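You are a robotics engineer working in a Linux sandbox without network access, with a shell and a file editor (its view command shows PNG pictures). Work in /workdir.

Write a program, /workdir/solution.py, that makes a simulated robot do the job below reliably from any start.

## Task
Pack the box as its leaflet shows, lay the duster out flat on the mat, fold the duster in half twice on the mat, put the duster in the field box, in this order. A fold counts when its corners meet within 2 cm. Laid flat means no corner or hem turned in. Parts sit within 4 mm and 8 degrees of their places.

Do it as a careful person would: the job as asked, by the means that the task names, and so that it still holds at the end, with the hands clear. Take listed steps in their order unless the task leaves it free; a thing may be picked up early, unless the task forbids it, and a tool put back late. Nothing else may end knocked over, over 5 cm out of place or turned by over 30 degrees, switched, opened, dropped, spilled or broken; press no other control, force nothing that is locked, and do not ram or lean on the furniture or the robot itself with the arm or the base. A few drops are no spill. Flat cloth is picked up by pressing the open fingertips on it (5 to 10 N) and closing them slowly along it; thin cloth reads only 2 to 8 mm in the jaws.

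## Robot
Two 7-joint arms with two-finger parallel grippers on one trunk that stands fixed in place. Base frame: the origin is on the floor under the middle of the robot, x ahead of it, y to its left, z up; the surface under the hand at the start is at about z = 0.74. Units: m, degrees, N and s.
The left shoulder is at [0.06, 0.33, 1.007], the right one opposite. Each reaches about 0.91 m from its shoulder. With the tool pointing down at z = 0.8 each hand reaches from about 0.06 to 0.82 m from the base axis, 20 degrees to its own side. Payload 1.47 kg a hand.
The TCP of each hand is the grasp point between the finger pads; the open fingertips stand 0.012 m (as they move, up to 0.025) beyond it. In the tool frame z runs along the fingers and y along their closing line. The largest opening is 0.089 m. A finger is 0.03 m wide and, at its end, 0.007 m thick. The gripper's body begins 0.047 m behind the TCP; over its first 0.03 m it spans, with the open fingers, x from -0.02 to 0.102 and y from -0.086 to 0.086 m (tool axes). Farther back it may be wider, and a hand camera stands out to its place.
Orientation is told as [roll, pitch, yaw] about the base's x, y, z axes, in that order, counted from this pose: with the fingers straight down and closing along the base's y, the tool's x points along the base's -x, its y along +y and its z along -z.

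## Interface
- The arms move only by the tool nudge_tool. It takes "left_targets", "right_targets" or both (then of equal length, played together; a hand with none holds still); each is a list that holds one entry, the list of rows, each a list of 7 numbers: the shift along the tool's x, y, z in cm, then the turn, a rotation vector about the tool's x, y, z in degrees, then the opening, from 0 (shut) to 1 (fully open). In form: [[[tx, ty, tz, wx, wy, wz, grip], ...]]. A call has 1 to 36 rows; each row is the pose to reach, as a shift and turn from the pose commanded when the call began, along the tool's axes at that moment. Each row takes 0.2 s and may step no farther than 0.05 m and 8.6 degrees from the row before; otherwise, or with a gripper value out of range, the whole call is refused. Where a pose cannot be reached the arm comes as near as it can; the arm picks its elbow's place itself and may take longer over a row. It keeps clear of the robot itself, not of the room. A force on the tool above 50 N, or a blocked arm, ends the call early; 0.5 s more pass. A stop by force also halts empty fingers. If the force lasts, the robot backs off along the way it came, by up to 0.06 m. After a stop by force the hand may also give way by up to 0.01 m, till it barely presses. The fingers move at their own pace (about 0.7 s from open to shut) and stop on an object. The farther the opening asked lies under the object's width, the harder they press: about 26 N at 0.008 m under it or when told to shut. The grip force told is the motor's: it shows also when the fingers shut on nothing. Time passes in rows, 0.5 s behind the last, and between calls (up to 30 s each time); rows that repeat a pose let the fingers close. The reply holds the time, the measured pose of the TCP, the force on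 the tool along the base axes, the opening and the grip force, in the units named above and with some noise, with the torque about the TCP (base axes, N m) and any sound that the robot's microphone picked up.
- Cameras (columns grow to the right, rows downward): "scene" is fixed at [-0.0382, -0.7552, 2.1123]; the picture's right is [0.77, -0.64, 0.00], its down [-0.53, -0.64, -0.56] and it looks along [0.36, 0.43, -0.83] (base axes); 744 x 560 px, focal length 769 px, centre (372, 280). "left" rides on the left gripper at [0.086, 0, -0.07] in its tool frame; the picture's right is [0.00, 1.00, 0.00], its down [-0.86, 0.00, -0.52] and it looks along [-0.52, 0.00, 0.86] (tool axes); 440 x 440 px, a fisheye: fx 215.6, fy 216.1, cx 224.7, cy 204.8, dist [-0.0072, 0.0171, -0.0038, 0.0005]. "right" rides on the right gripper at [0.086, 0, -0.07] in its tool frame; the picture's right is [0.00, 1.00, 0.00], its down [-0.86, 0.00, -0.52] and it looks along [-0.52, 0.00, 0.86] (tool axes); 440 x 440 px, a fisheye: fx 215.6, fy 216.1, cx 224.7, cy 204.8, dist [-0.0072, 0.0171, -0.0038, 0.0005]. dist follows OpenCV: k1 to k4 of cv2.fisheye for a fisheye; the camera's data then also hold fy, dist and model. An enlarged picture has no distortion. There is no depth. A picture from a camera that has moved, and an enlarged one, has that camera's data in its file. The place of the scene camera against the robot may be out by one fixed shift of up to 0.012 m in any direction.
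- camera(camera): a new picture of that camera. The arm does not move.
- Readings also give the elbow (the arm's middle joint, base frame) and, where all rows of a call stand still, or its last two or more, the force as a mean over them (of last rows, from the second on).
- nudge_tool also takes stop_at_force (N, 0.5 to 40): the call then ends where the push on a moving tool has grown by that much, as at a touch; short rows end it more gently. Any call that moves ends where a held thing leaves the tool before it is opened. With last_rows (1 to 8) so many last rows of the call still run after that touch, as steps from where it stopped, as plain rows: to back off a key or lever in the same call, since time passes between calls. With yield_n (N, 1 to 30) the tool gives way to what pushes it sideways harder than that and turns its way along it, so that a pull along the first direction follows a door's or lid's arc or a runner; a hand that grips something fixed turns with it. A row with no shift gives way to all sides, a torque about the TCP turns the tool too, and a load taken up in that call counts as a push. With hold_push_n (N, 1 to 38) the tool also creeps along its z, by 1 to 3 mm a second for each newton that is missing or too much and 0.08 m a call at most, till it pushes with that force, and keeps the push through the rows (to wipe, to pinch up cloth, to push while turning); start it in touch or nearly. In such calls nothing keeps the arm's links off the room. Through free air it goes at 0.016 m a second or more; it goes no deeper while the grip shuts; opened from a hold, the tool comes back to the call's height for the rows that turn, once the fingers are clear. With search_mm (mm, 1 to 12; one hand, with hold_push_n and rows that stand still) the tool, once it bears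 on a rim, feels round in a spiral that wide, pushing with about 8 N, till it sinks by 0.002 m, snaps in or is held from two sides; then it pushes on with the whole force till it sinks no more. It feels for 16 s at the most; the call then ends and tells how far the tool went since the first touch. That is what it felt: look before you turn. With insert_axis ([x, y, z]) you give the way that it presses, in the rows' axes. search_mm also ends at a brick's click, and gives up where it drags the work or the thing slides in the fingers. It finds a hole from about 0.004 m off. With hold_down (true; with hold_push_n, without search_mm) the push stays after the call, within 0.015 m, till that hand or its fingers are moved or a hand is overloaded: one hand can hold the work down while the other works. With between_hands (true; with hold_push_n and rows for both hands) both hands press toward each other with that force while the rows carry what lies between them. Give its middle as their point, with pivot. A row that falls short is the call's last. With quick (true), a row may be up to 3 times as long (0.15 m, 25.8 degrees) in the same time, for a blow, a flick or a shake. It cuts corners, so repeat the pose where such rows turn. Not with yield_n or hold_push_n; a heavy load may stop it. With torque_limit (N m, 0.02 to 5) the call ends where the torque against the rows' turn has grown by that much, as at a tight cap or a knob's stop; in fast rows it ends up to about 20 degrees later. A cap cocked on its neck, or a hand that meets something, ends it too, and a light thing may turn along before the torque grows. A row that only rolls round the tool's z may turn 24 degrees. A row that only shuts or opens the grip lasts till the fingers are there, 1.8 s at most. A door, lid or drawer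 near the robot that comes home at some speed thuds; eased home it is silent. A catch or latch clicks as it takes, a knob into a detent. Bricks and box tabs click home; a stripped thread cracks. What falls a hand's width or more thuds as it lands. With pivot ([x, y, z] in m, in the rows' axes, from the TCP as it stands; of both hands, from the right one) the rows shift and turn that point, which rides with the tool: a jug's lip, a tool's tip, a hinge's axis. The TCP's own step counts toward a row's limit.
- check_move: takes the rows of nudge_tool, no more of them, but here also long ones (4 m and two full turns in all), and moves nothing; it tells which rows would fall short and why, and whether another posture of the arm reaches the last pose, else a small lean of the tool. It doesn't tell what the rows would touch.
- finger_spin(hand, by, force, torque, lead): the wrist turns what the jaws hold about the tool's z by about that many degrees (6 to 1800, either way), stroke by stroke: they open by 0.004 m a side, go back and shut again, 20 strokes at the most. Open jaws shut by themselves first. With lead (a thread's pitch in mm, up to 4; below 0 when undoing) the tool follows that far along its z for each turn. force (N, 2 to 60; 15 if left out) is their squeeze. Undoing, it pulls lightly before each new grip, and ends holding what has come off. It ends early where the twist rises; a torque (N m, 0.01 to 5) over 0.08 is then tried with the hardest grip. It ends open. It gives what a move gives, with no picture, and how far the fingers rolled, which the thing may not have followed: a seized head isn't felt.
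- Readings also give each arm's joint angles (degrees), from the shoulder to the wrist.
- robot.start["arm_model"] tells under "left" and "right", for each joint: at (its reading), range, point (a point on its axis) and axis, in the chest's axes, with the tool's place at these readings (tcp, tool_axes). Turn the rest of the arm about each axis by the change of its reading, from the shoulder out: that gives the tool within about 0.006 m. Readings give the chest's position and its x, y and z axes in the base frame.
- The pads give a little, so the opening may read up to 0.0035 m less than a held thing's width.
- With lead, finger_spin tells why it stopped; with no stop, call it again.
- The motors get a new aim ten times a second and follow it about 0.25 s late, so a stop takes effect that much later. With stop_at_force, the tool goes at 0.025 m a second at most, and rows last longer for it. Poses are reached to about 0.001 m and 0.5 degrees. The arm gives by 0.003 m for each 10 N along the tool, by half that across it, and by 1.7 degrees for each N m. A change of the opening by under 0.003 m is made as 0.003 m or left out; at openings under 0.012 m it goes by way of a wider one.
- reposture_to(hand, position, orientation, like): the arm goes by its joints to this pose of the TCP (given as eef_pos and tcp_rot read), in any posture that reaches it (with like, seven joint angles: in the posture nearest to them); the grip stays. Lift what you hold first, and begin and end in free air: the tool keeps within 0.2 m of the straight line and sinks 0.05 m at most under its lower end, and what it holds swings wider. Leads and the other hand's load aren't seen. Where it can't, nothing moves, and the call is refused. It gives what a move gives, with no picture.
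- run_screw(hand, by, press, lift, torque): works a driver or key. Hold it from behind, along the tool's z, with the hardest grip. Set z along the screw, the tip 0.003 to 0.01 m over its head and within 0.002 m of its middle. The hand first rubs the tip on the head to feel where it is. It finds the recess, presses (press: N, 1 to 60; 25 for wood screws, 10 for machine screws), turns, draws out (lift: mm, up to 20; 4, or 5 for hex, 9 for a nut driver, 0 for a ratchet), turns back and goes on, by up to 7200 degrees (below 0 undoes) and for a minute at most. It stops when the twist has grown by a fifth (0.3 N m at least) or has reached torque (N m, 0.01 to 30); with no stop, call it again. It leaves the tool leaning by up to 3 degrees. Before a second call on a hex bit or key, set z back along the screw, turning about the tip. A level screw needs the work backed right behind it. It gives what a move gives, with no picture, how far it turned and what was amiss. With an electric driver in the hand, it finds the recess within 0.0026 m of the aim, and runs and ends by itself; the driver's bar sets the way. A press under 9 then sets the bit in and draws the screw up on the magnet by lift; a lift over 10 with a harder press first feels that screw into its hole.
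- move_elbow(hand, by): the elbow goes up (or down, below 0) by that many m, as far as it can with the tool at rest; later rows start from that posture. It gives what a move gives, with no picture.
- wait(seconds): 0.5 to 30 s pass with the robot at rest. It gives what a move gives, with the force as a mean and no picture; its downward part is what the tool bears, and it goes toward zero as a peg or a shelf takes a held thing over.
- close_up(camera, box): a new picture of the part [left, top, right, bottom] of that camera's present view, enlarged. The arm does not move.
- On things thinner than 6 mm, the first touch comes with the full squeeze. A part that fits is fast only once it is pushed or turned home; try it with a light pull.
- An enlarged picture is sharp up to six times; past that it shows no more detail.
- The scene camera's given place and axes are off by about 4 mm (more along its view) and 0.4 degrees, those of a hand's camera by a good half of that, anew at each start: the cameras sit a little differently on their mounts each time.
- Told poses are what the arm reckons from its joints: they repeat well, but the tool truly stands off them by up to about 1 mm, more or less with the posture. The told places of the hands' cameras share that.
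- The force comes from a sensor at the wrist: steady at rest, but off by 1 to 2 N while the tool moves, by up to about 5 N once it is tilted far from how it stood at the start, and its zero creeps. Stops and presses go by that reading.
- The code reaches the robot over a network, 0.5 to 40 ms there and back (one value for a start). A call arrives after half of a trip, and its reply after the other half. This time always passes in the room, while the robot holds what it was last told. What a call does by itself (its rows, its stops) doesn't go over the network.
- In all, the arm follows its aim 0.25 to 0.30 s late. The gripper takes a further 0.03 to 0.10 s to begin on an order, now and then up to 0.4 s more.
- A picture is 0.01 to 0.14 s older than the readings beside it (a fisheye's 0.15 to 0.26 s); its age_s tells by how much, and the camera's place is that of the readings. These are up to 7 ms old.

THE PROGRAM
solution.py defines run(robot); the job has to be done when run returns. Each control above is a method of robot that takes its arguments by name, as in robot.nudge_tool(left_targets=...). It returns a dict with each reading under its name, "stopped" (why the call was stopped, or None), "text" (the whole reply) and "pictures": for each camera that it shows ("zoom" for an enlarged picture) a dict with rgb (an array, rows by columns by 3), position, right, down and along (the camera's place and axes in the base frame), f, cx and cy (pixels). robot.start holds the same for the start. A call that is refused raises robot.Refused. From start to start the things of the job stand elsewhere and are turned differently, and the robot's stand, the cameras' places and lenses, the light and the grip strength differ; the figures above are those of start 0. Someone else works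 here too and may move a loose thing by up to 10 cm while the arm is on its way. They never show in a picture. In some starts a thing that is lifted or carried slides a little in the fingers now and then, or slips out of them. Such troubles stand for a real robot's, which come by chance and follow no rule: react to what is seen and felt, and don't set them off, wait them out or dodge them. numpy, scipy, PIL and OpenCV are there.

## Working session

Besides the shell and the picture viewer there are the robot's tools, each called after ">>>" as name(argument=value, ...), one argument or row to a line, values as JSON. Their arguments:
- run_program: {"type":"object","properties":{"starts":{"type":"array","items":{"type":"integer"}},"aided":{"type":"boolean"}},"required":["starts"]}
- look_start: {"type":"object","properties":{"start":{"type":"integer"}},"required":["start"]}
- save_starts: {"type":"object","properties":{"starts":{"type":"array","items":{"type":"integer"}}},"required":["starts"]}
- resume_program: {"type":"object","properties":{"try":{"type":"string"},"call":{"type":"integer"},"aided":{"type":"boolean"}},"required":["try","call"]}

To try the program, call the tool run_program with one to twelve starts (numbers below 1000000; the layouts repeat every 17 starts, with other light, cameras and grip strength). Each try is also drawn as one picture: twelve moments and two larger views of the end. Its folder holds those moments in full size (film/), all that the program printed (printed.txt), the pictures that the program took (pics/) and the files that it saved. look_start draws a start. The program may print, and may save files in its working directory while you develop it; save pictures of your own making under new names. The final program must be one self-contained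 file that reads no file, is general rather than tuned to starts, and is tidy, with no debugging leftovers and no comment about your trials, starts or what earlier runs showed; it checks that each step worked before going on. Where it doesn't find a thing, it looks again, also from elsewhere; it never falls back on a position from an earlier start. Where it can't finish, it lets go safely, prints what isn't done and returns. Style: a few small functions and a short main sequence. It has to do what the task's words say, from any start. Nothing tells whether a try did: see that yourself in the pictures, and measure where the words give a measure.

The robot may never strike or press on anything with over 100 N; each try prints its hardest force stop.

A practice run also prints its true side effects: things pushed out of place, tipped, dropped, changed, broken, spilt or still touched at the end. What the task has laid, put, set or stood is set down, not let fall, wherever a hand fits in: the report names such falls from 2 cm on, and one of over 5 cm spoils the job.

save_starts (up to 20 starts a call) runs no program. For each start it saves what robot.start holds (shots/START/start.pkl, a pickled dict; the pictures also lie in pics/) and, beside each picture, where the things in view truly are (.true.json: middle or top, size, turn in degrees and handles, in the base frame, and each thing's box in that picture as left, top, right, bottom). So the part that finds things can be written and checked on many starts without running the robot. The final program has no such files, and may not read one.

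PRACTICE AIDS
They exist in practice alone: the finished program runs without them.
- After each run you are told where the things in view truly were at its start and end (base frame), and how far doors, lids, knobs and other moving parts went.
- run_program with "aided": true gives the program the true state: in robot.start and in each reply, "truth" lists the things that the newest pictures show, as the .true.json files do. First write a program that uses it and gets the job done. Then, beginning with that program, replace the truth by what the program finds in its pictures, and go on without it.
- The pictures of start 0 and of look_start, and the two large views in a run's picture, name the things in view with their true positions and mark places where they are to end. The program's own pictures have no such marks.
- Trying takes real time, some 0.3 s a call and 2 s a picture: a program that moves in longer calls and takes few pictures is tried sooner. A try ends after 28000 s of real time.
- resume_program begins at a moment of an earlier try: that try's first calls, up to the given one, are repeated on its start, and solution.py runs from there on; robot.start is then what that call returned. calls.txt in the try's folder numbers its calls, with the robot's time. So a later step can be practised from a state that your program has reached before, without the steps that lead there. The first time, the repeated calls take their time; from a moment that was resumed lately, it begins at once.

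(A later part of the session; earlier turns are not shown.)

View /workdir/tmp/m.png

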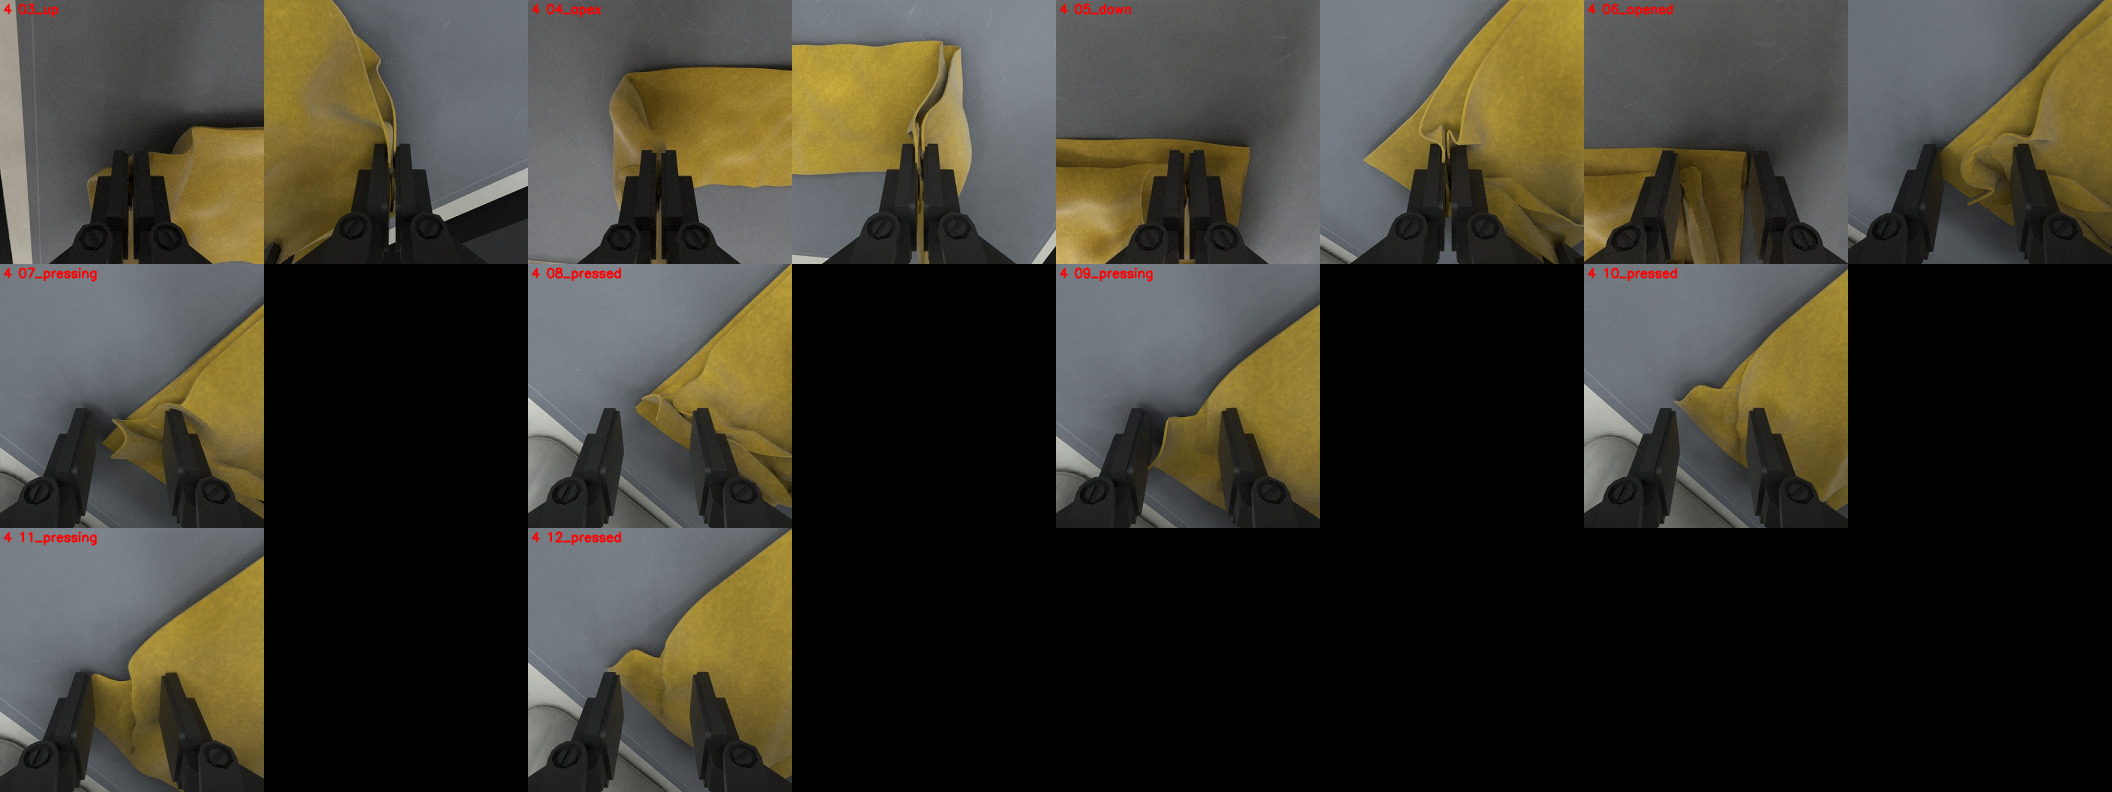

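```bash
cd /workdir; ls dev; wc -l dev/*.py; cat dev/core.py
```

```text
base.py
cloth.py
cloth1.py
cloth_018.py
cloth_019.py
cloth_lib.py
core.py
debug.py
e1.py
e2.py
e3.py
e4.py
fake.py
guard.py
lg.sh
main_cloth.py
mk.sh
mont.py
see.py
see1.sh
sheet.py
sum.sh
t.py
tools.py
x.py
x1.py
x2.py
x3.py
x4.py
x5.py
   151 dev/base.py
   396 dev/cloth.py
   236 dev/cloth1.py
   342 dev/cloth_018.py
   339 dev/cloth_019.py
   174 dev/cloth_lib.py
   191 dev/core.py
    75 dev/debug.py
    17 dev/e1.py
    19 dev/e2.py
    30 dev/e3.py
    23 dev/e4.py
    49 dev/fake.py
    10 dev/guard.py
    15 dev/main_cloth.py
    12 dev/mont.py
    84 dev/see.py
    14 dev/sheet.py
     1 dev/t.py
    20 dev/tools.py
    71 dev/x.py
    52 dev/x1.py
    31 dev/x2.py
    53 dev/x3.py
    52 dev/x4.py
    70 dev/x5.py
  2527 total
import numpy as np
import cv2
from scipy import ndimage, optimize
from scipy.spatial.transform import Rotation as Rot

TABLE = 0.74
HANDS = ('left', 'right')
SIDE = {'left': 1, 'right': -1}
OTHER = {'left': 'right', 'right': 'left'}
SHOULDER = {'left': np.array([0.06, 0.33, 1.007]), 'right': np.array([0.06, -0.33, 1.007])}
FULL_OPEN = 0.0887
TOOL_DOWN = np.diag([-1.0, 1.0, -1.0])


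class Trouble(Exception):
    """A step could not be done."""


def note(*words):
    pass


def unit(deg):
    return np.array([np.cos(np.radians(deg)), np.sin(np.radians(deg))])


def bearing(v):
    return float(np.degrees(np.arctan2(v[1], v[0])))


def wrap(deg, period=360):
    return (deg + period / 2) % period - period / 2


def dist(a, b):
    return float(np.linalg.norm(np.asarray(a) - np.asarray(b)))


def orient(yaw, lean=(0, 0)):
    """Tool axes for a yaw and a lean (degrees, the level direction in which the fingers point)."""
    tilt = Rot.from_rotvec([lean[1], -lean[0], 0], degrees=True)
    return (tilt * Rot.from_euler('z', yaw, degrees=True)).as_matrix() @ TOOL_DOWN


def azimuth(hand, p):
    return bearing(np.asarray(p[:2]) - SHOULDER[hand][:2])


def wrist_span(hand, p, lean=(0, 0)):
    """Distance from the shoulder to the wrist; the arm is straight at 0.649 m."""
    z = orient(0, lean)[:, 2]
    w = np.asarray(p) - 0.247 * z - SHOULDER[hand]
    return np.hypot(w @ z, np.linalg.norm(w - (w @ z) * z) - 0.076)


def lean_to_reach(hand, p, span=0.62):
    out = unit(azimuth(hand, p))
    return out * next((a for a in range(0, 80, 2) if wrist_span(hand, p, out * a) < span), 80)


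def pose(p, yaw, lean=(0, 0), grip=0.0):
    return np.array([*p, yaw, *lean, grip], float)


class Arms:
    """Moves the hands through poses [x, y, z, yaw, lean x, lean y, grip]; yaw counts whole turns of the wrist."""

    def __init__(self, robot):
        self.robot = robot
        self.state = robot.start
        self.grip = {h: min(1.0, self.width(h) / FULL_OPEN) for h in HANDS}

    def pos(self, hand):
        return np.array(self.state[hand + '_eef_pos'], float)

    def axes(self, hand):
        return Rot.from_euler('xyz', self.state[hand + '_tcp_rot'], degrees=True).as_matrix() @ TOOL_DOWN

    def force(self, hand):
        return np.array(self.state[hand + '_force'], float)

    def width(self, hand):
        return self.state[hand + '_gripper_width']

    def now(self, hand):
        axes = self.axes(hand)
        z = axes[:, 2]
        lean = unit(bearing(z)) * np.degrees(np.arccos(np.clip(-z[2], -1, 1)))
        yaw = -bearing((orient(0, lean).T @ axes)[:, 0])
        guess = azimuth(hand, self.pos(hand)) + 180 + SIDE[hand] * self.state[hand + '_joint angles'][6]
        return pose(self.pos(hand), guess + wrap(yaw - guess), lean, self.grip[hand])

    def but(self, hand, p=None, yaw=None, lean=None, grip=None):
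        """The present pose with some of its parts changed."""
        q = self.now(hand)
        for part, value in ((slice(0, 3), p), (3, yaw), (slice(4, 6), lean), (6, grip)):
            if value is not None:
                q[part] = value
        return q

    def send(self, rows, **options):
        for hand, poses in rows.items():
            p, axes = self.pos(hand), self.axes(hand)
            options[hand + '_targets'] = [[
                np.r_[axes.T @ (q[:3] - p) * 100,
                      Rot.from_matrix(axes.T @ orient(q[3], q[4:6])).as_rotvec(degrees=True),
                      np.clip(q[6], 0, 1)].tolist() for q in poses]]
            self.grip[hand] = poses[-1][6]
        self.state = self.robot.nudge_tool(**options)
        note('sent', self.state, len(poses))

    def move(self, ways, step=0.045, turn=8.0, **options):
        """Plays lists of waypoints, one list a hand, together. Tells whether all hands arrived."""
        if options.get('quick'):
            step, turn = 2 * step, 2.5 * turn
        rows = {h: [self.now(h)] for h in ways}
        for k in range(max(len(w) for w in ways.values())):
            legs = {h: (rows[h][-1], w[min(k, len(w) - 1)]) for h, w in ways.items()}
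            n = max(max(dist(a[:3], b[:3]) / step, np.linalg.norm(a[3:6] - b[3:6]) / turn * 1.05, 1) for a, b in legs.values())
            n = int(np.ceil(n))
            for h, (a, b) in legs.items():
                rows[h] += [a + (b - a) * i / n for i in range(1, n + 1)]
        rows = {h: r[1:] for h, r in rows.items()}
        while True:
            n = min(next((i for i, q in enumerate(r[:36]) if np.linalg.norm(q[3:6] - self.now(h)[3:6]) > 165), 36)
                    for h, r in rows.items())
            part = {h: r[:n] for h, r in rows.items()}
            rows = {h: r[n:] for h, r in rows.items()}
            self.send(part, **options)
            if self.state['stopped'] or any(dist(self.pos(h), r[-1][:3]) > 0.012 for h, r in part.items()):
                note('short', {h: (self.now(h), r[-1]) for h, r in part.items()})
                return False
            if not any(rows.values()):
                return True

    def picture(self, camera):
        reply = self.robot.camera(camera=camera)
        note('picture', reply)
        return reply['pictures'][camera]

    def zoom(self, camera, points):
        """An enlarged picture that just holds these points."""
        cam = lens(self, camera)
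        uv = project(cam, np.asarray(points, float))
        size = np.array(cam['rgb'].shape[1::-1])
        lo, hi = np.clip(uv.min(0), 0, size - 20), np.clip(uv.max(0), 20, size)
        reply = self.robot.close_up(camera=camera, box=[int(v) for v in (*lo, *np.maximum(hi, lo + 19))])
        note('picture', reply)
        return reply['pictures']['zoom']


def lens(arms, camera):
    """The camera's data at the present pose, good enough to aim an enlargement."""
    cam = dict(arms.robot.start['pictures'][camera])
    if camera != 'scene':
        axes = arms.axes(camera)
        cam.update(position=arms.pos(camera) + axes @ [0.086, 0, -0.07], right=axes[:, 1],
                   down=axes @ [-0.855, 0, -0.518], along=axes @ [-0.518, 0, 0.855])
    return cam


def project(pic, points):
    d = np.asarray(points, float) - pic['position']
    x, y, z = d @ pic['right'], d @ pic['down'], d @ pic['along']
    if pic.get('model') == 'fisheye':
        r = np.hypot(x, y) + 1e-12
        t = np.arctan2(r, z)
        scale = t * np.polyval([*pic['dist'][::-1], 1], t * t) / r
    else:
        scale = 1 / np.maximum(z, 1e-3)
    return np.stack([pic['cx'] + pic['f'] * scale * x, pic['cy'] + pic.get('fy', pic['f']) * scale * y], -1)


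def sample(pic, points, image=None):
    """The picture's colours at a grid of points in space; black outside the picture."""
    uv = (project(pic, points) - 0.5).astype(np.float32)
    return cv2.remap(pic['rgb'] if image is None else image, uv[..., 0], uv[..., 1], cv2.INTER_LINEAR)


class Plan:
    """A level grid; rows run along x and columns along y."""

    def __init__(self, centre, half, z=TABLE, res=0.001):
        self.res, self.origin = res, np.asarray(centre[:2]) - half
        n = np.round(2 * np.broadcast_to(half, 2) / res).astype(int)
        x, y = np.meshgrid(*(self.origin[i] + res * np.arange(n[i]) for i in (0, 1)), indexing='ij')
        self.points = np.dstack([x, y, np.full_like(x, z)])

    def xy(self, pixels):
        """Base coordinates of (column, row) pixels."""
        return self.origin + self.res * np.asarray(pixels, float)[..., ::-1]
```

```bash
cd /workdir; cat dev/cloth.py
```

```text
# ---------------------------------------------------------------- handling the duster

LOW = TABLE + 0.024                 # height of the TCP with the shut fingertips on the table
UP = np.array([0, 0, 1, 0, 0, 0, 0.0])
ONE_LAYER, TWO_LAYERS = 0.0014, 0.003


def square(centre, half, z=TABLE):
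    return [[centre[0] + a * half[0], centre[1] + b * half[1], z] for a in (-1, 0, 1) for b in (-1, 0, 1)]


def nip(hand, p, closing, opening, yaw=None, drift=0):
    """A pinch at p along the bearing `closing`: the open pose, and how far the hand goes along its y while it shuts.

    With drift 1 the finger that lies toward that bearing stands still."""
    yaw = 180 + 20 * SIDE[hand] if yaw is None else yaw
    yaw += wrap(closing + 90 - yaw, 180)
    return pose([*p, LOW + 0.004], yaw, grip=opening), unit(closing) @ unit(yaw + 90) * drift * opening * FULL_OPEN / 2


def nip_tip(hand, tip, inset, opening=0.5, yaw=None):
    """A pinch that pushes a tip of the cloth up against the finger that stands `inset` behind it."""
    return nip(hand, tip[0] + unit(tip[1]) * (inset - opening * FULL_OPEN / 2), tip[1], opening, yaw, drift=1)


def retreat(opening):
    """How far the fingertips draw back as they open."""
    return 0.013 * opening ** 3


class Duster:
    def __init__(self, arms, mat):
        self.arms, self.mat = arms, np.asarray(mat)
        self.y = max(0.03, mat[1] - 0.025)
        self.plan = Plan(self.mat + [0.03, 0], (0.33, 0.36), TABLE + 0.004)
        self.allowed = self.plan.points[..., 1] > mat[1] - 0.312
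        self.near, self.far = np.array([0.29, self.y]), np.array([0.64, self.y])
        self.slides = {}

    def parked(self, hand):
        return pose([0.42, self.mat[1] + 0.38 * SIDE[hand], 1.02], 180, grip=1)

    def viewpoint(self, hand, centre, height, yaw=None):
        yaw = 180 + 90 * SIDE[hand] if yaw is None else yaw
        p = [*(centre - 0.04 * unit(yaw)), height]
        return pose(p, yaw, lean_to_reach(hand, p, 0.63), 1)

    def look(self, hand, centre, half):
        return Outline(self.arms.zoom(hand, square(centre, half)), self.plan, self.allowed)

    def survey(self, centre=None, half=(0.29, 0.31), height=1.12, yaw=None):
        centre = self.mat + [0.02, 0] if centre is None else centre
        self.arms.move({'left': [self.viewpoint('left', centre, height, yaw)], 'right': [self.parked('right')]}, quick=True)
        return self.look('left', centre, half)

    def measure(self, centre, size):
        """The duster's rectangle as the mean of two opposite views, in which the camera's errors cancel."""
        half = [np.hypot(*size) / 2 + 0.01] * 2
        turns = (90, 270) if self.arms.now('left')[3] < 180 else (270, 90)
        views = [self.survey(centre, half, 0.9 + size[0] / 2, yaw) for yaw in turns]
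        a, b = (view.fit(size, free=True) for view in views)
        show('measure', draw(views[1], rect=b))
        note('measure', a.centre, b.centre, a.size, b.size, a.angle, b.angle, 'gaps', views[1].corner_gaps(b), 'dev', b.outside(views[1].rim).min(), b.outside(views[1].rim).max())
        return Rect(*(a.centre + b.centre) / 2, a.angle + wrap(b.angle - a.angle, 180) / 2, *(a.size + b.size) / 2)

    def carry(self, ways, holders, **options):
        arrived = self.arms.move(ways, **options)
        if any(self.arms.width(h) < 0.0008 for h in holders):
            raise Trouble('the duster slipped')
        if not arrived and 'stop_at_force' not in options:
            raise Trouble('a hand was stopped on its way')

    def rub(self, hands, openings, force):
        """Works the fingers along the cloth under a light press."""
        rows = {}
        for h in hands:
            q, (wide, slide) = self.arms.now(h), self.slides[h]
            rows[h] = [np.r_[q[:2] + slide * (q[6] / wide - t) * unit(q[3] + 90) + 0.0006 * (i % 2) * unit(q[3]), q[2:6], wide * t]
                       for i, t in enumerate(openings)]
        self.arms.send(rows, hold_push_n=force)

    def in_reach(self, hand, p):
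        """Whether the hand can work at p without meeting what stands round the mat."""
        return (0.22 < p[0] < 0.70 and -0.245 < p[1] - self.mat[1] < 0.29 and wrist_span(hand, [*p[:2], 0.87]) < 0.645)

    def touch(self, nips, force):
        if not all(self.in_reach(h, q) for h, (q, _) in nips.items()):
            raise Trouble('the place is out of reach')
        self.slides.update({h: (q[6], slide) for h, (q, slide) in nips.items()})
        self.carry({h: [q + 0.1 * UP] for h, (q, _) in nips.items()}, (), quick=True)
        self.carry({h: [q + 0.02 * UP, q] for h, (q, _) in nips.items()}, ())
        self.arms.send({h: [q] * 4 for h, (q, _) in nips.items()}, hold_push_n=force)

    def pinch(self, nips, force=6, steps=8):
        """Pinches the cloth; tells which hands came up empty."""
        note('pinch', nips, force)
        self.touch(nips, force)
        self.rub(nips, np.r_[np.linspace(1, 0, steps + 1)[1:], 0], force)
        note('widths', {h: self.arms.width(h) for h in nips})
        return [h for h in nips if self.arms.width(h) < ONE_LAYER]

    def smooth(self, hands):
        """Lets go by the reverse of the pinch, which draws the pleat flat again."""
        arms = self.arms
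        arms.move({h: [arms.but(h, [*arms.pos(h)[:2], LOW + 0.003])] for h in hands})
        arms.send({h: [arms.now(h)] * 4 for h in hands}, hold_push_n=5)
        self.rub(hands, np.linspace(0.15, 1, 8), 5)
        arms.move({h: [arms.now(h) + 0.09 * UP] for h in hands})

    def release(self, hands, gap=0.17):
        arms = self.arms
        arms.move({h: [arms.but(h, grip=arms.width(h) / FULL_OPEN + gap)] for h in hands})
        arms.move({h: [arms.now(h) + 0.09 * UP] for h in hands}, step=0.03)

    def plough(self, outward):
        arms = self.arms
        arms.send({h: [arms.but(h, [*arms.pos(h)[:2], LOW + 0.002])] * 4 for h in outward}, hold_push_n=3)
        ways = {}
        for h, b in outward.items():
            p, u = arms.pos(h), np.r_[unit(b), 0]
            ways[h] = [arms.but(h, p + 0.013 * u + [0, 0, 0.0015], grip=0.3), arms.but(h, p + 0.065 * u + [0, 0, 0.0015], grip=0.3)]
        arms.move(ways, step=0.006)
        arms.move({h: [arms.now(h) + 0.09 * UP] for h in outward})

    def iron(self, outline, rect):
        """Sets the shut fingers behind each corner and sweeps one of them out over it."""
        arms, square_on = self.arms, wrap(rect.angle, 90)
        for inward in ((135, 45) if rect.centre[0] > 0.46 else (45, 135)):
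            nips, sweeps = {}, {}
            for h in HANDS:
                u = unit(square_on - SIDE[h] * inward)
                corner = min(rect.corners(), key=lambda c: c @ u)
                depth = np.clip(2 * dist(corner, outline.nearest(corner)) + 0.03, 0.075, 0.14)
                if self.in_reach(h, corner + 0.03 * u):
                    nips[h], sweeps[h] = nip(h, corner + depth * u, bearing(u), 0), u * (0.03 - depth)
            if nips:
                self.touch(nips, 4)
                arms.send({h: [arms.now(h) + [*(sweeps[h] * t), -retreat(t), 0, 0, 0, t] for t in np.r_[np.linspace(0.15, 1, 13), 1]]
                           for h in nips}, hold_push_n=4)
                arms.move({h: [arms.now(h) + 0.09 * UP] for h in nips})

    def let_go(self):
        """Sets down whatever the hands still hold."""
        arms = self.arms
        full = [h for h in HANDS if arms.grip[h] < 0.05 and arms.width(h) > 0.0008]
        for h in set(HANDS) - set(full):
            arms.move({h: [arms.but(h, [*arms.pos(h)[:2], max(arms.pos(h)[2], 0.98)], grip=0.5), self.parked(h)]})
        if full:
            arms.move({h: [arms.but(h, [0.45, self.y + 0.14 * SIDE[h], LOW + 0.02], lean=(0, 0))] for h in full})
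            self.release(full)

    def take(self, hands, find, yaws):
        """Pinches the tips that find(hand) names, trying deeper after a miss."""
        for inset, opening, force in ((0.037, 0.5, 6), (0.042, 0.55, 10), (0.055, 0.5, 8)):
            hands = self.pinch({h: nip_tip(h, find(h), inset, opening, yaws.get(h)) for h in hands}, force)
            if not hands:
                return
            for h in hands: jaws(self.arms, h, 'miss', 0.06)  # debug
            self.arms.move({h: [self.arms.now(h) + 0.03 * UP] for h in hands})
        raise Trouble('the pinch does not take')

    def hang_length(self, holder):
        arms = self.arms
        top = arms.pos(holder) + (LOW - TABLE) * arms.axes(holder)[:, 2]
        pic = arms.picture(OTHER[holder])
        across = unit(bearing(top - pic['position']) + 90)
        u, z = np.meshgrid(np.arange(-0.13, 0.13, 0.002), np.arange(top[2], TABLE - 0.06, -0.002))
        points = np.dstack([top[0] + u * across[0], top[1] + u * across[1], z])
        mask = largest(sample(pic, points, yellowness(pic['rgb'])) > 0.13)
        show('hang', sample(pic, points))
        return max(0.22, top[2] - z[mask].min(initial=top[2]))

    def trail(self, holder):
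        """Hangs the duster from one hand, draws its lowest tip out on the mat and takes that with the other hand."""
        arms, picker, s = self.arms, OTHER[holder], SIDE[holder]
        top = np.array([0.46, self.mat[1] - 0.06 * s, 1.29])
        yaw = 180
        watch = pose([0.45, self.mat[1] - 0.36 * s, 1.04], 180 - 90 * s, (0, 28 * s), 1)
        self.carry({holder: [arms.but(holder, (arms.pos(holder) + top) / 2), pose(top, yaw, lean_to_reach(holder, top))],
                    picker: [watch]}, [holder])
        length = self.hang_length(holder)
        note('hang', length)
        a = [0.46, top[1], min(top[2], LOW + length + 0.03)]
        b = [0.46, self.mat[1] + 0.25 * s, max(LOW + length - 0.15, 0.8)]
        view = self.viewpoint(picker, np.array([0.46, self.mat[1] - 0.14 * s]), 1.04)
        self.carry({holder: [pose(q, yaw, lean_to_reach(holder, q)) for q in (a, b)], picker: [watch, view]}, [holder], step=0.035)

        def find(_):
            arms.move({picker: [view]}, quick=True)
            o = self.look(picker, [0.46, self.mat[1] + 0.02 * s], (0.17, 0.19))
            end = o.rim[np.argmax(np.linalg.norm(o.rim - b[:2], axis=1) * (s * (o.rim[:, 1] - b[1]) < 0))]
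            tip = next((t for t in o.tips() if dist(t[0], end) < 0.02), (end, bearing(b[:2] - end)))
            show('trail', draw(o, [tip[0]]))
            return tip
        self.take([picker], find, {picker: 180})
        return length

    def pair(self, legs, width, yaws):
        """Ways for both hands, `width` apart, through legs of (middle, height, bearing of their line)."""
        ways = {h: [] for h in HANDS}
        for middle, height, line in legs:
            for h in HANDS:
                p = [*(middle + SIDE[h] * width / 2 * unit(line)), LOW + height]
                ways[h].append(pose(p, yaws[h], lean_to_reach(h, p, 0.635)))
        return ways

    def hoist(self, middle, height, line, yaws):
        """Lifts the cloth as it lies between the hands, and carries it to hang at this place; returns their distance."""
        arms = self.arms
        left, right = (arms.now(h) for h in HANDS)
        width, was = dist(left[:2], right[:2]) + 0.003, line + wrap(bearing(left - right) - line)
        first = np.minimum((left + right)[:2] / 2, [0.6, 1])
        ways = {h: [] for h in HANDS}
        for t in np.linspace(0, 1, 2 + int(abs(line - was) / 12)):
            turned = {h: q[3] + (yaws[h] - q[3]) * t for h, q in zip(HANDS, (left, right))}
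            for h, way in self.pair([(first + (middle - first) * t, height, was + (line - was) * t)], width, turned).items():
                ways[h] += way
        self.carry(ways, HANDS, step=0.035)
        return width

    def stretch(self, height, span, yaws):
        """Hangs the cloth over the far side of the mat and pulls it taut from about this span; returns the true span."""
        place = [(self.far, height, 90)]
        self.carry(self.pair(place, span - 0.03, yaws), HANDS, step=0.04)
        self.carry(self.pair(place, span + 0.07, yaws), HANDS, step=0.003, stop_at_force=2.0)
        note('stretched', span, dist(self.arms.pos('left'), self.arms.pos('right')), {h: self.arms.width(h) for h in HANDS})
        return dist(self.arms.pos('left')[:2], self.arms.pos('right')[:2]) - 0.006

    def lay(self, start, end, hang, width, yaws, line=90):
        """Lowers the hanging cloth while drawing it out on the mat."""
        way = unit(bearing(end - start))
        self.carry(self.pair([(start, hang + 0.005, line), (start + 0.06 * way, hang - 0.025, line),
                              (end - 0.035 * way, 0.02, line), (end, 0.005, line)], width, yaws), HANDS, step=0.025)

    def grab(self, outline, middle):
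        """Takes the duster with one hand, by a tip or in its middle."""
        def cost(choice):
            hand, (p, _, angle) = choice
            return angle * 0.001 - dist(p, outline.centre) + 0.2 * wrist_span(hand, [*p, 0.87]) + 5 * max(0, p[0] - 0.64)
        hand, (p, heading, _) = min(((h, t) for h in HANDS for t in outline.tips(widest=170)), key=cost)
        p = outline.centre if middle and outline.centre[0] < 0.65 else p + 0.025 * unit(heading)
        show('heap', draw(outline, [p]))
        self.arms.move({OTHER[hand]: [self.parked(OTHER[hand])]}, quick=True)
        if self.pinch({hand: nip(hand, p, 0, 0.6)}, 8):
            raise Trouble('the pinch does not take')
        return hand

    def unfurl(self, holder):
        """Finds two opposite corners by hanging, then a third, and draws the duster out by a long side."""
        arms = self.arms
        for k in range(4):
            length = self.trail(holder)
            if length > (0.43 if k else 0.47):
                break
            self.carry({holder: [arms.but(holder, [*arms.pos(holder)[:2], LOW + 0.03], lean=(0, 0))]}, HANDS)
            self.release([holder])
            holder = OTHER[holder]
        yaws = dict.fromkeys(HANDS, 180)
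        self.lay(self.far, self.near, 0.24, self.stretch(0.27, length - 0.05, yaws), yaws)
        self.release([holder], 0.45)
        held = arms.pos(OTHER[holder])[:2]

        def find(_):
            arms.move({holder: [self.viewpoint(holder, np.array([0.45, self.y + 0.07 * SIDE[holder]]), 1.12)]}, quick=True)
            o = self.look(holder, [0.45, self.y], (0.22, 0.27))
            tips = [t for t in o.tips() if t[0][0] > held[0] + 0.1 and 0.24 < dist(t[0], held) < 0.43]
            note('W tips', [(t[0], round(dist(t[0], held), 3), round(t[2])) for t in o.tips()])
            show('W', draw(o, [t[0] for t in tips]))
            if not tips:
                raise Trouble('no third corner shows')
            return min(tips, key=lambda t: abs(dist(t[0], held) - 0.375) + 0.0005 * abs(t[2] - 90))
        self.take([holder], find, {holder: 180 - 90 * SIDE[holder]})
        span = dist(arms.pos(holder)[:2], held)
        hang = 0.29 if span > 0.3 else 0.39
        yaws = {holder: 180 - 135 * SIDE[holder], OTHER[holder]: 180 - 45 * SIDE[holder]}
        width = self.stretch(hang + 0.025, span, yaws)
        # Turning the other face down once lets a half that rides on top fall open.
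        self.carry(self.pair([(self.near, 0.07, 90), (self.near, hang + 0.04, 90), (self.far, hang + 0.025, 90)], width, yaws), HANDS, step=0.04)
        self.lay(self.far, self.near, hang, width, yaws)
        self.plough({h: 135 * SIDE[h] for h in HANDS})

    def turn_over(self, outline, rect):
        """Draws the duster out again, other face up, by its neater long side: what was tucked under then lies on top."""
        def untidiness(side):
            ends = [rect.at(a, side) for a in (-1, 1)]
            return sum(dist(c, outline.nearest(c)) for c in ends) + 0.2 * max(0, ends[0][0] - 0.7, ends[1][0] - 0.7)
        facing = rect.angle + 90 * min((1, -1), key=untidiness)
        away = abs(wrap(facing)) > 70
        skew = wrap(facing - 180 * away)
        tips, yaws, turns = {}, {}, {}
        for h in HANDS:
            heading = skew - SIDE[h] * (45 if away else 135)
            depth = outline.rim @ unit(heading)
            tips[h] = (outline.rim[depth < depth.min() + 0.003].mean(0), heading)
            turns[h] = SIDE[h] * (90 if away else -90) - skew
            yaws[h] = 180 - 30 * SIDE[h] - turns[h] / 2
        show('corners', draw(outline, [t[0] for t in tips.values()], rect))
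        if not 0.3 < dist(tips['left'][0], tips['right'][0]) < 0.43:
            raise Trouble('no long side shows')
        self.take(HANDS, tips.get, yaws)
        yaws = {h: self.arms.now(h)[3] + turns[h] for h in HANDS}
        start, end = (self.near, self.far) if away else (self.far, self.near)
        self.lay(start, end, 0.29, self.hoist(start, 0.32, 90, yaws), yaws)
        self.plough({h: SIDE[h] * (45 if away else 135) for h in HANDS})

    def lay_flat(self):
        last = None
        for attempt in range(self.attempts):
            try:
                outline = self.survey()
                rect, share = outline.fit(DUSTER), outline.area / DUSTER.prod()
                if share > 0.96:
                    rect = outline.fit(DUSTER, free=True)
                gaps, off = outline.corner_gaps(rect), abs(rect.outside(outline.rim))
                report(self, outline, rect, str(last))  # debug
                if last == 'ironed' and share > 0.975 and gaps.max() < 0.011 and off.max() < 0.01:
                    return rect
                was, last = last, 'failed'
                if share > 0.87 and was != 'ironed':
                    self.iron(outline, rect)
                    last = 'ironed'
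                elif share > 0.6 and was != 'failed':
                    self.turn_over(outline, rect)
                    last = 'turned'
                else:
                    self.unfurl(self.grab(outline, attempt % 2))
                    last = 'unfurled'
            except Trouble as trouble:
                note('TROUBLE', trouble)
                self.let_go()
            if self.arms.state['time_s'] > 230: break  # debug
        raise Trouble('the duster does not lie flat')

    def first_fold(self, rect):
        """Lifts the duster by both ends of its long middle line and lays the hanging halves down together."""
        for force in (6, 10, 14):
            rect = self.measure(rect.centre, DUSTER)
            line = 55 + wrap(rect.angle - 55, 180)
            ends = {h: rect.centre + SIDE[h] * (rect.size[0] / 2 - 0.014) * unit(line) + 0.003 * unit(line - 90) for h in HANDS}
            if not self.pinch({h: nip(h, ends[h], line + 90, 0.5, line + 160) for h in HANDS}, force):
                break
            self.smooth(HANDS)
        else:
            raise Trouble('the pinch does not take')
        centre, way, yaws = np.array([0.44, self.y + 0.05]), unit(110), dict.fromkeys(HANDS, 200)
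        start = centre - 0.145 * way
        self.lay(start, centre + 0.06 * way, 0.135, self.hoist(start, 0.16, 20, yaws), yaws, 20)
        self.release(HANDS)
        return self.measure(centre, DUSTER * [1, 0.51])

    def second_fold(self, rect):
        arms = self.arms
        for k, (force, inset, opening) in enumerate(((self.force, 0.006, 0.6), (4, 0.002, 0.7), (6, 0.002, 0.9))):
            if k:
                rect = self.measure(rect.centre, rect.size)
            line = 90 + wrap(rect.angle, 180)
            ends = {h: rect.centre + SIDE[h] * (rect.size[1] / 2 - d) * unit(line) + 0.002 * unit(line - 90) for h, d in zip(HANDS, (0.010, inset))}
            empty = self.pinch({h: nip(h, ends[h], line + 90, opening, line + 90 + 90 * SIDE[h]) for h in HANDS}, force, 12)
            arms.move({h: [arms.now(h) + 0.025 * UP] for h in HANDS})
            note('widths', {h: self.arms.width(h) for h in HANDS})
            jaws(arms, 'right', 'two', 0.06)  # debug
            if not empty and arms.width('right') > TWO_LAYERS:
                break
            self.smooth(HANDS)
        else:
            raise Trouble('the pinch does not take both layers')
        start, yaws = np.array([0.6, self.y]), {h: 180 + 90 * SIDE[h] for h in HANDS}
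        self.lay(start, np.array([0.34, self.y]), 0.18, self.hoist(start, 0.205, 90, yaws), yaws)
        self.release(HANDS)
        return self.measure(np.array([0.42, self.y]), DUSTER * 0.51)

    def stow(self, rect, bay):
        arms = self.arms
        along = wrap(rect.angle, 180)
        arms.move({'left': [self.parked('left')]}, quick=True)
        p = rect.centre - (rect.size[0] / 2 - 0.006) * unit(along)
        if self.pinch({'right': nip('right', p, along, 0.55, 90, drift=1)}, 8):
            raise Trouble('the pinch does not take')
        jaws(arms, 'right', 'stow', 0.07)
        x, y, _ = arms.pos('right')
        if self.hang:
            way = [pose([x + 0.06, y, 0.96], 90 + along), pose([bay[0], bay[1] + 0.29, 0.96], 180), pose([bay[0], bay[1] + 0.29, 0.94], 180),
                   pose([bay[0], bay[1] + 0.22, 0.91], 180)]
        else:
            c = rect.centre + 0.03 * unit(along)
            way = [pose([*(c + dist(c, (x, y)) * unit(180 + a)), 0.82], 90 + a) for a in np.linspace(along, 90, 7)]
            way += [pose([bay[0], bay[1] + 0.2, 0.84], 180)]
        way += [pose([bay[0], bay[1] + 0.12, 0.85], 180, (10, 0))]
        self.carry({'right': way}, ['right'], step=0.025)
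        show('drag', arms.picture('right')['rgb'])
        self.carry({'right': [pose([bay[0], bay[1], 0.83], 180, (10, 0)), pose([bay[0], bay[1] - 0.088, 0.779], 180, (10, 0))]}, ['right'], step=0.025)
        self.release(['right'])
        arms.move({'right': [self.viewpoint('right', np.array(bay), 1.0, 90)]}, quick=True)
        show('end', arms.zoom('right', square(bay, (0.14, 0.16)))['rgb'])
```

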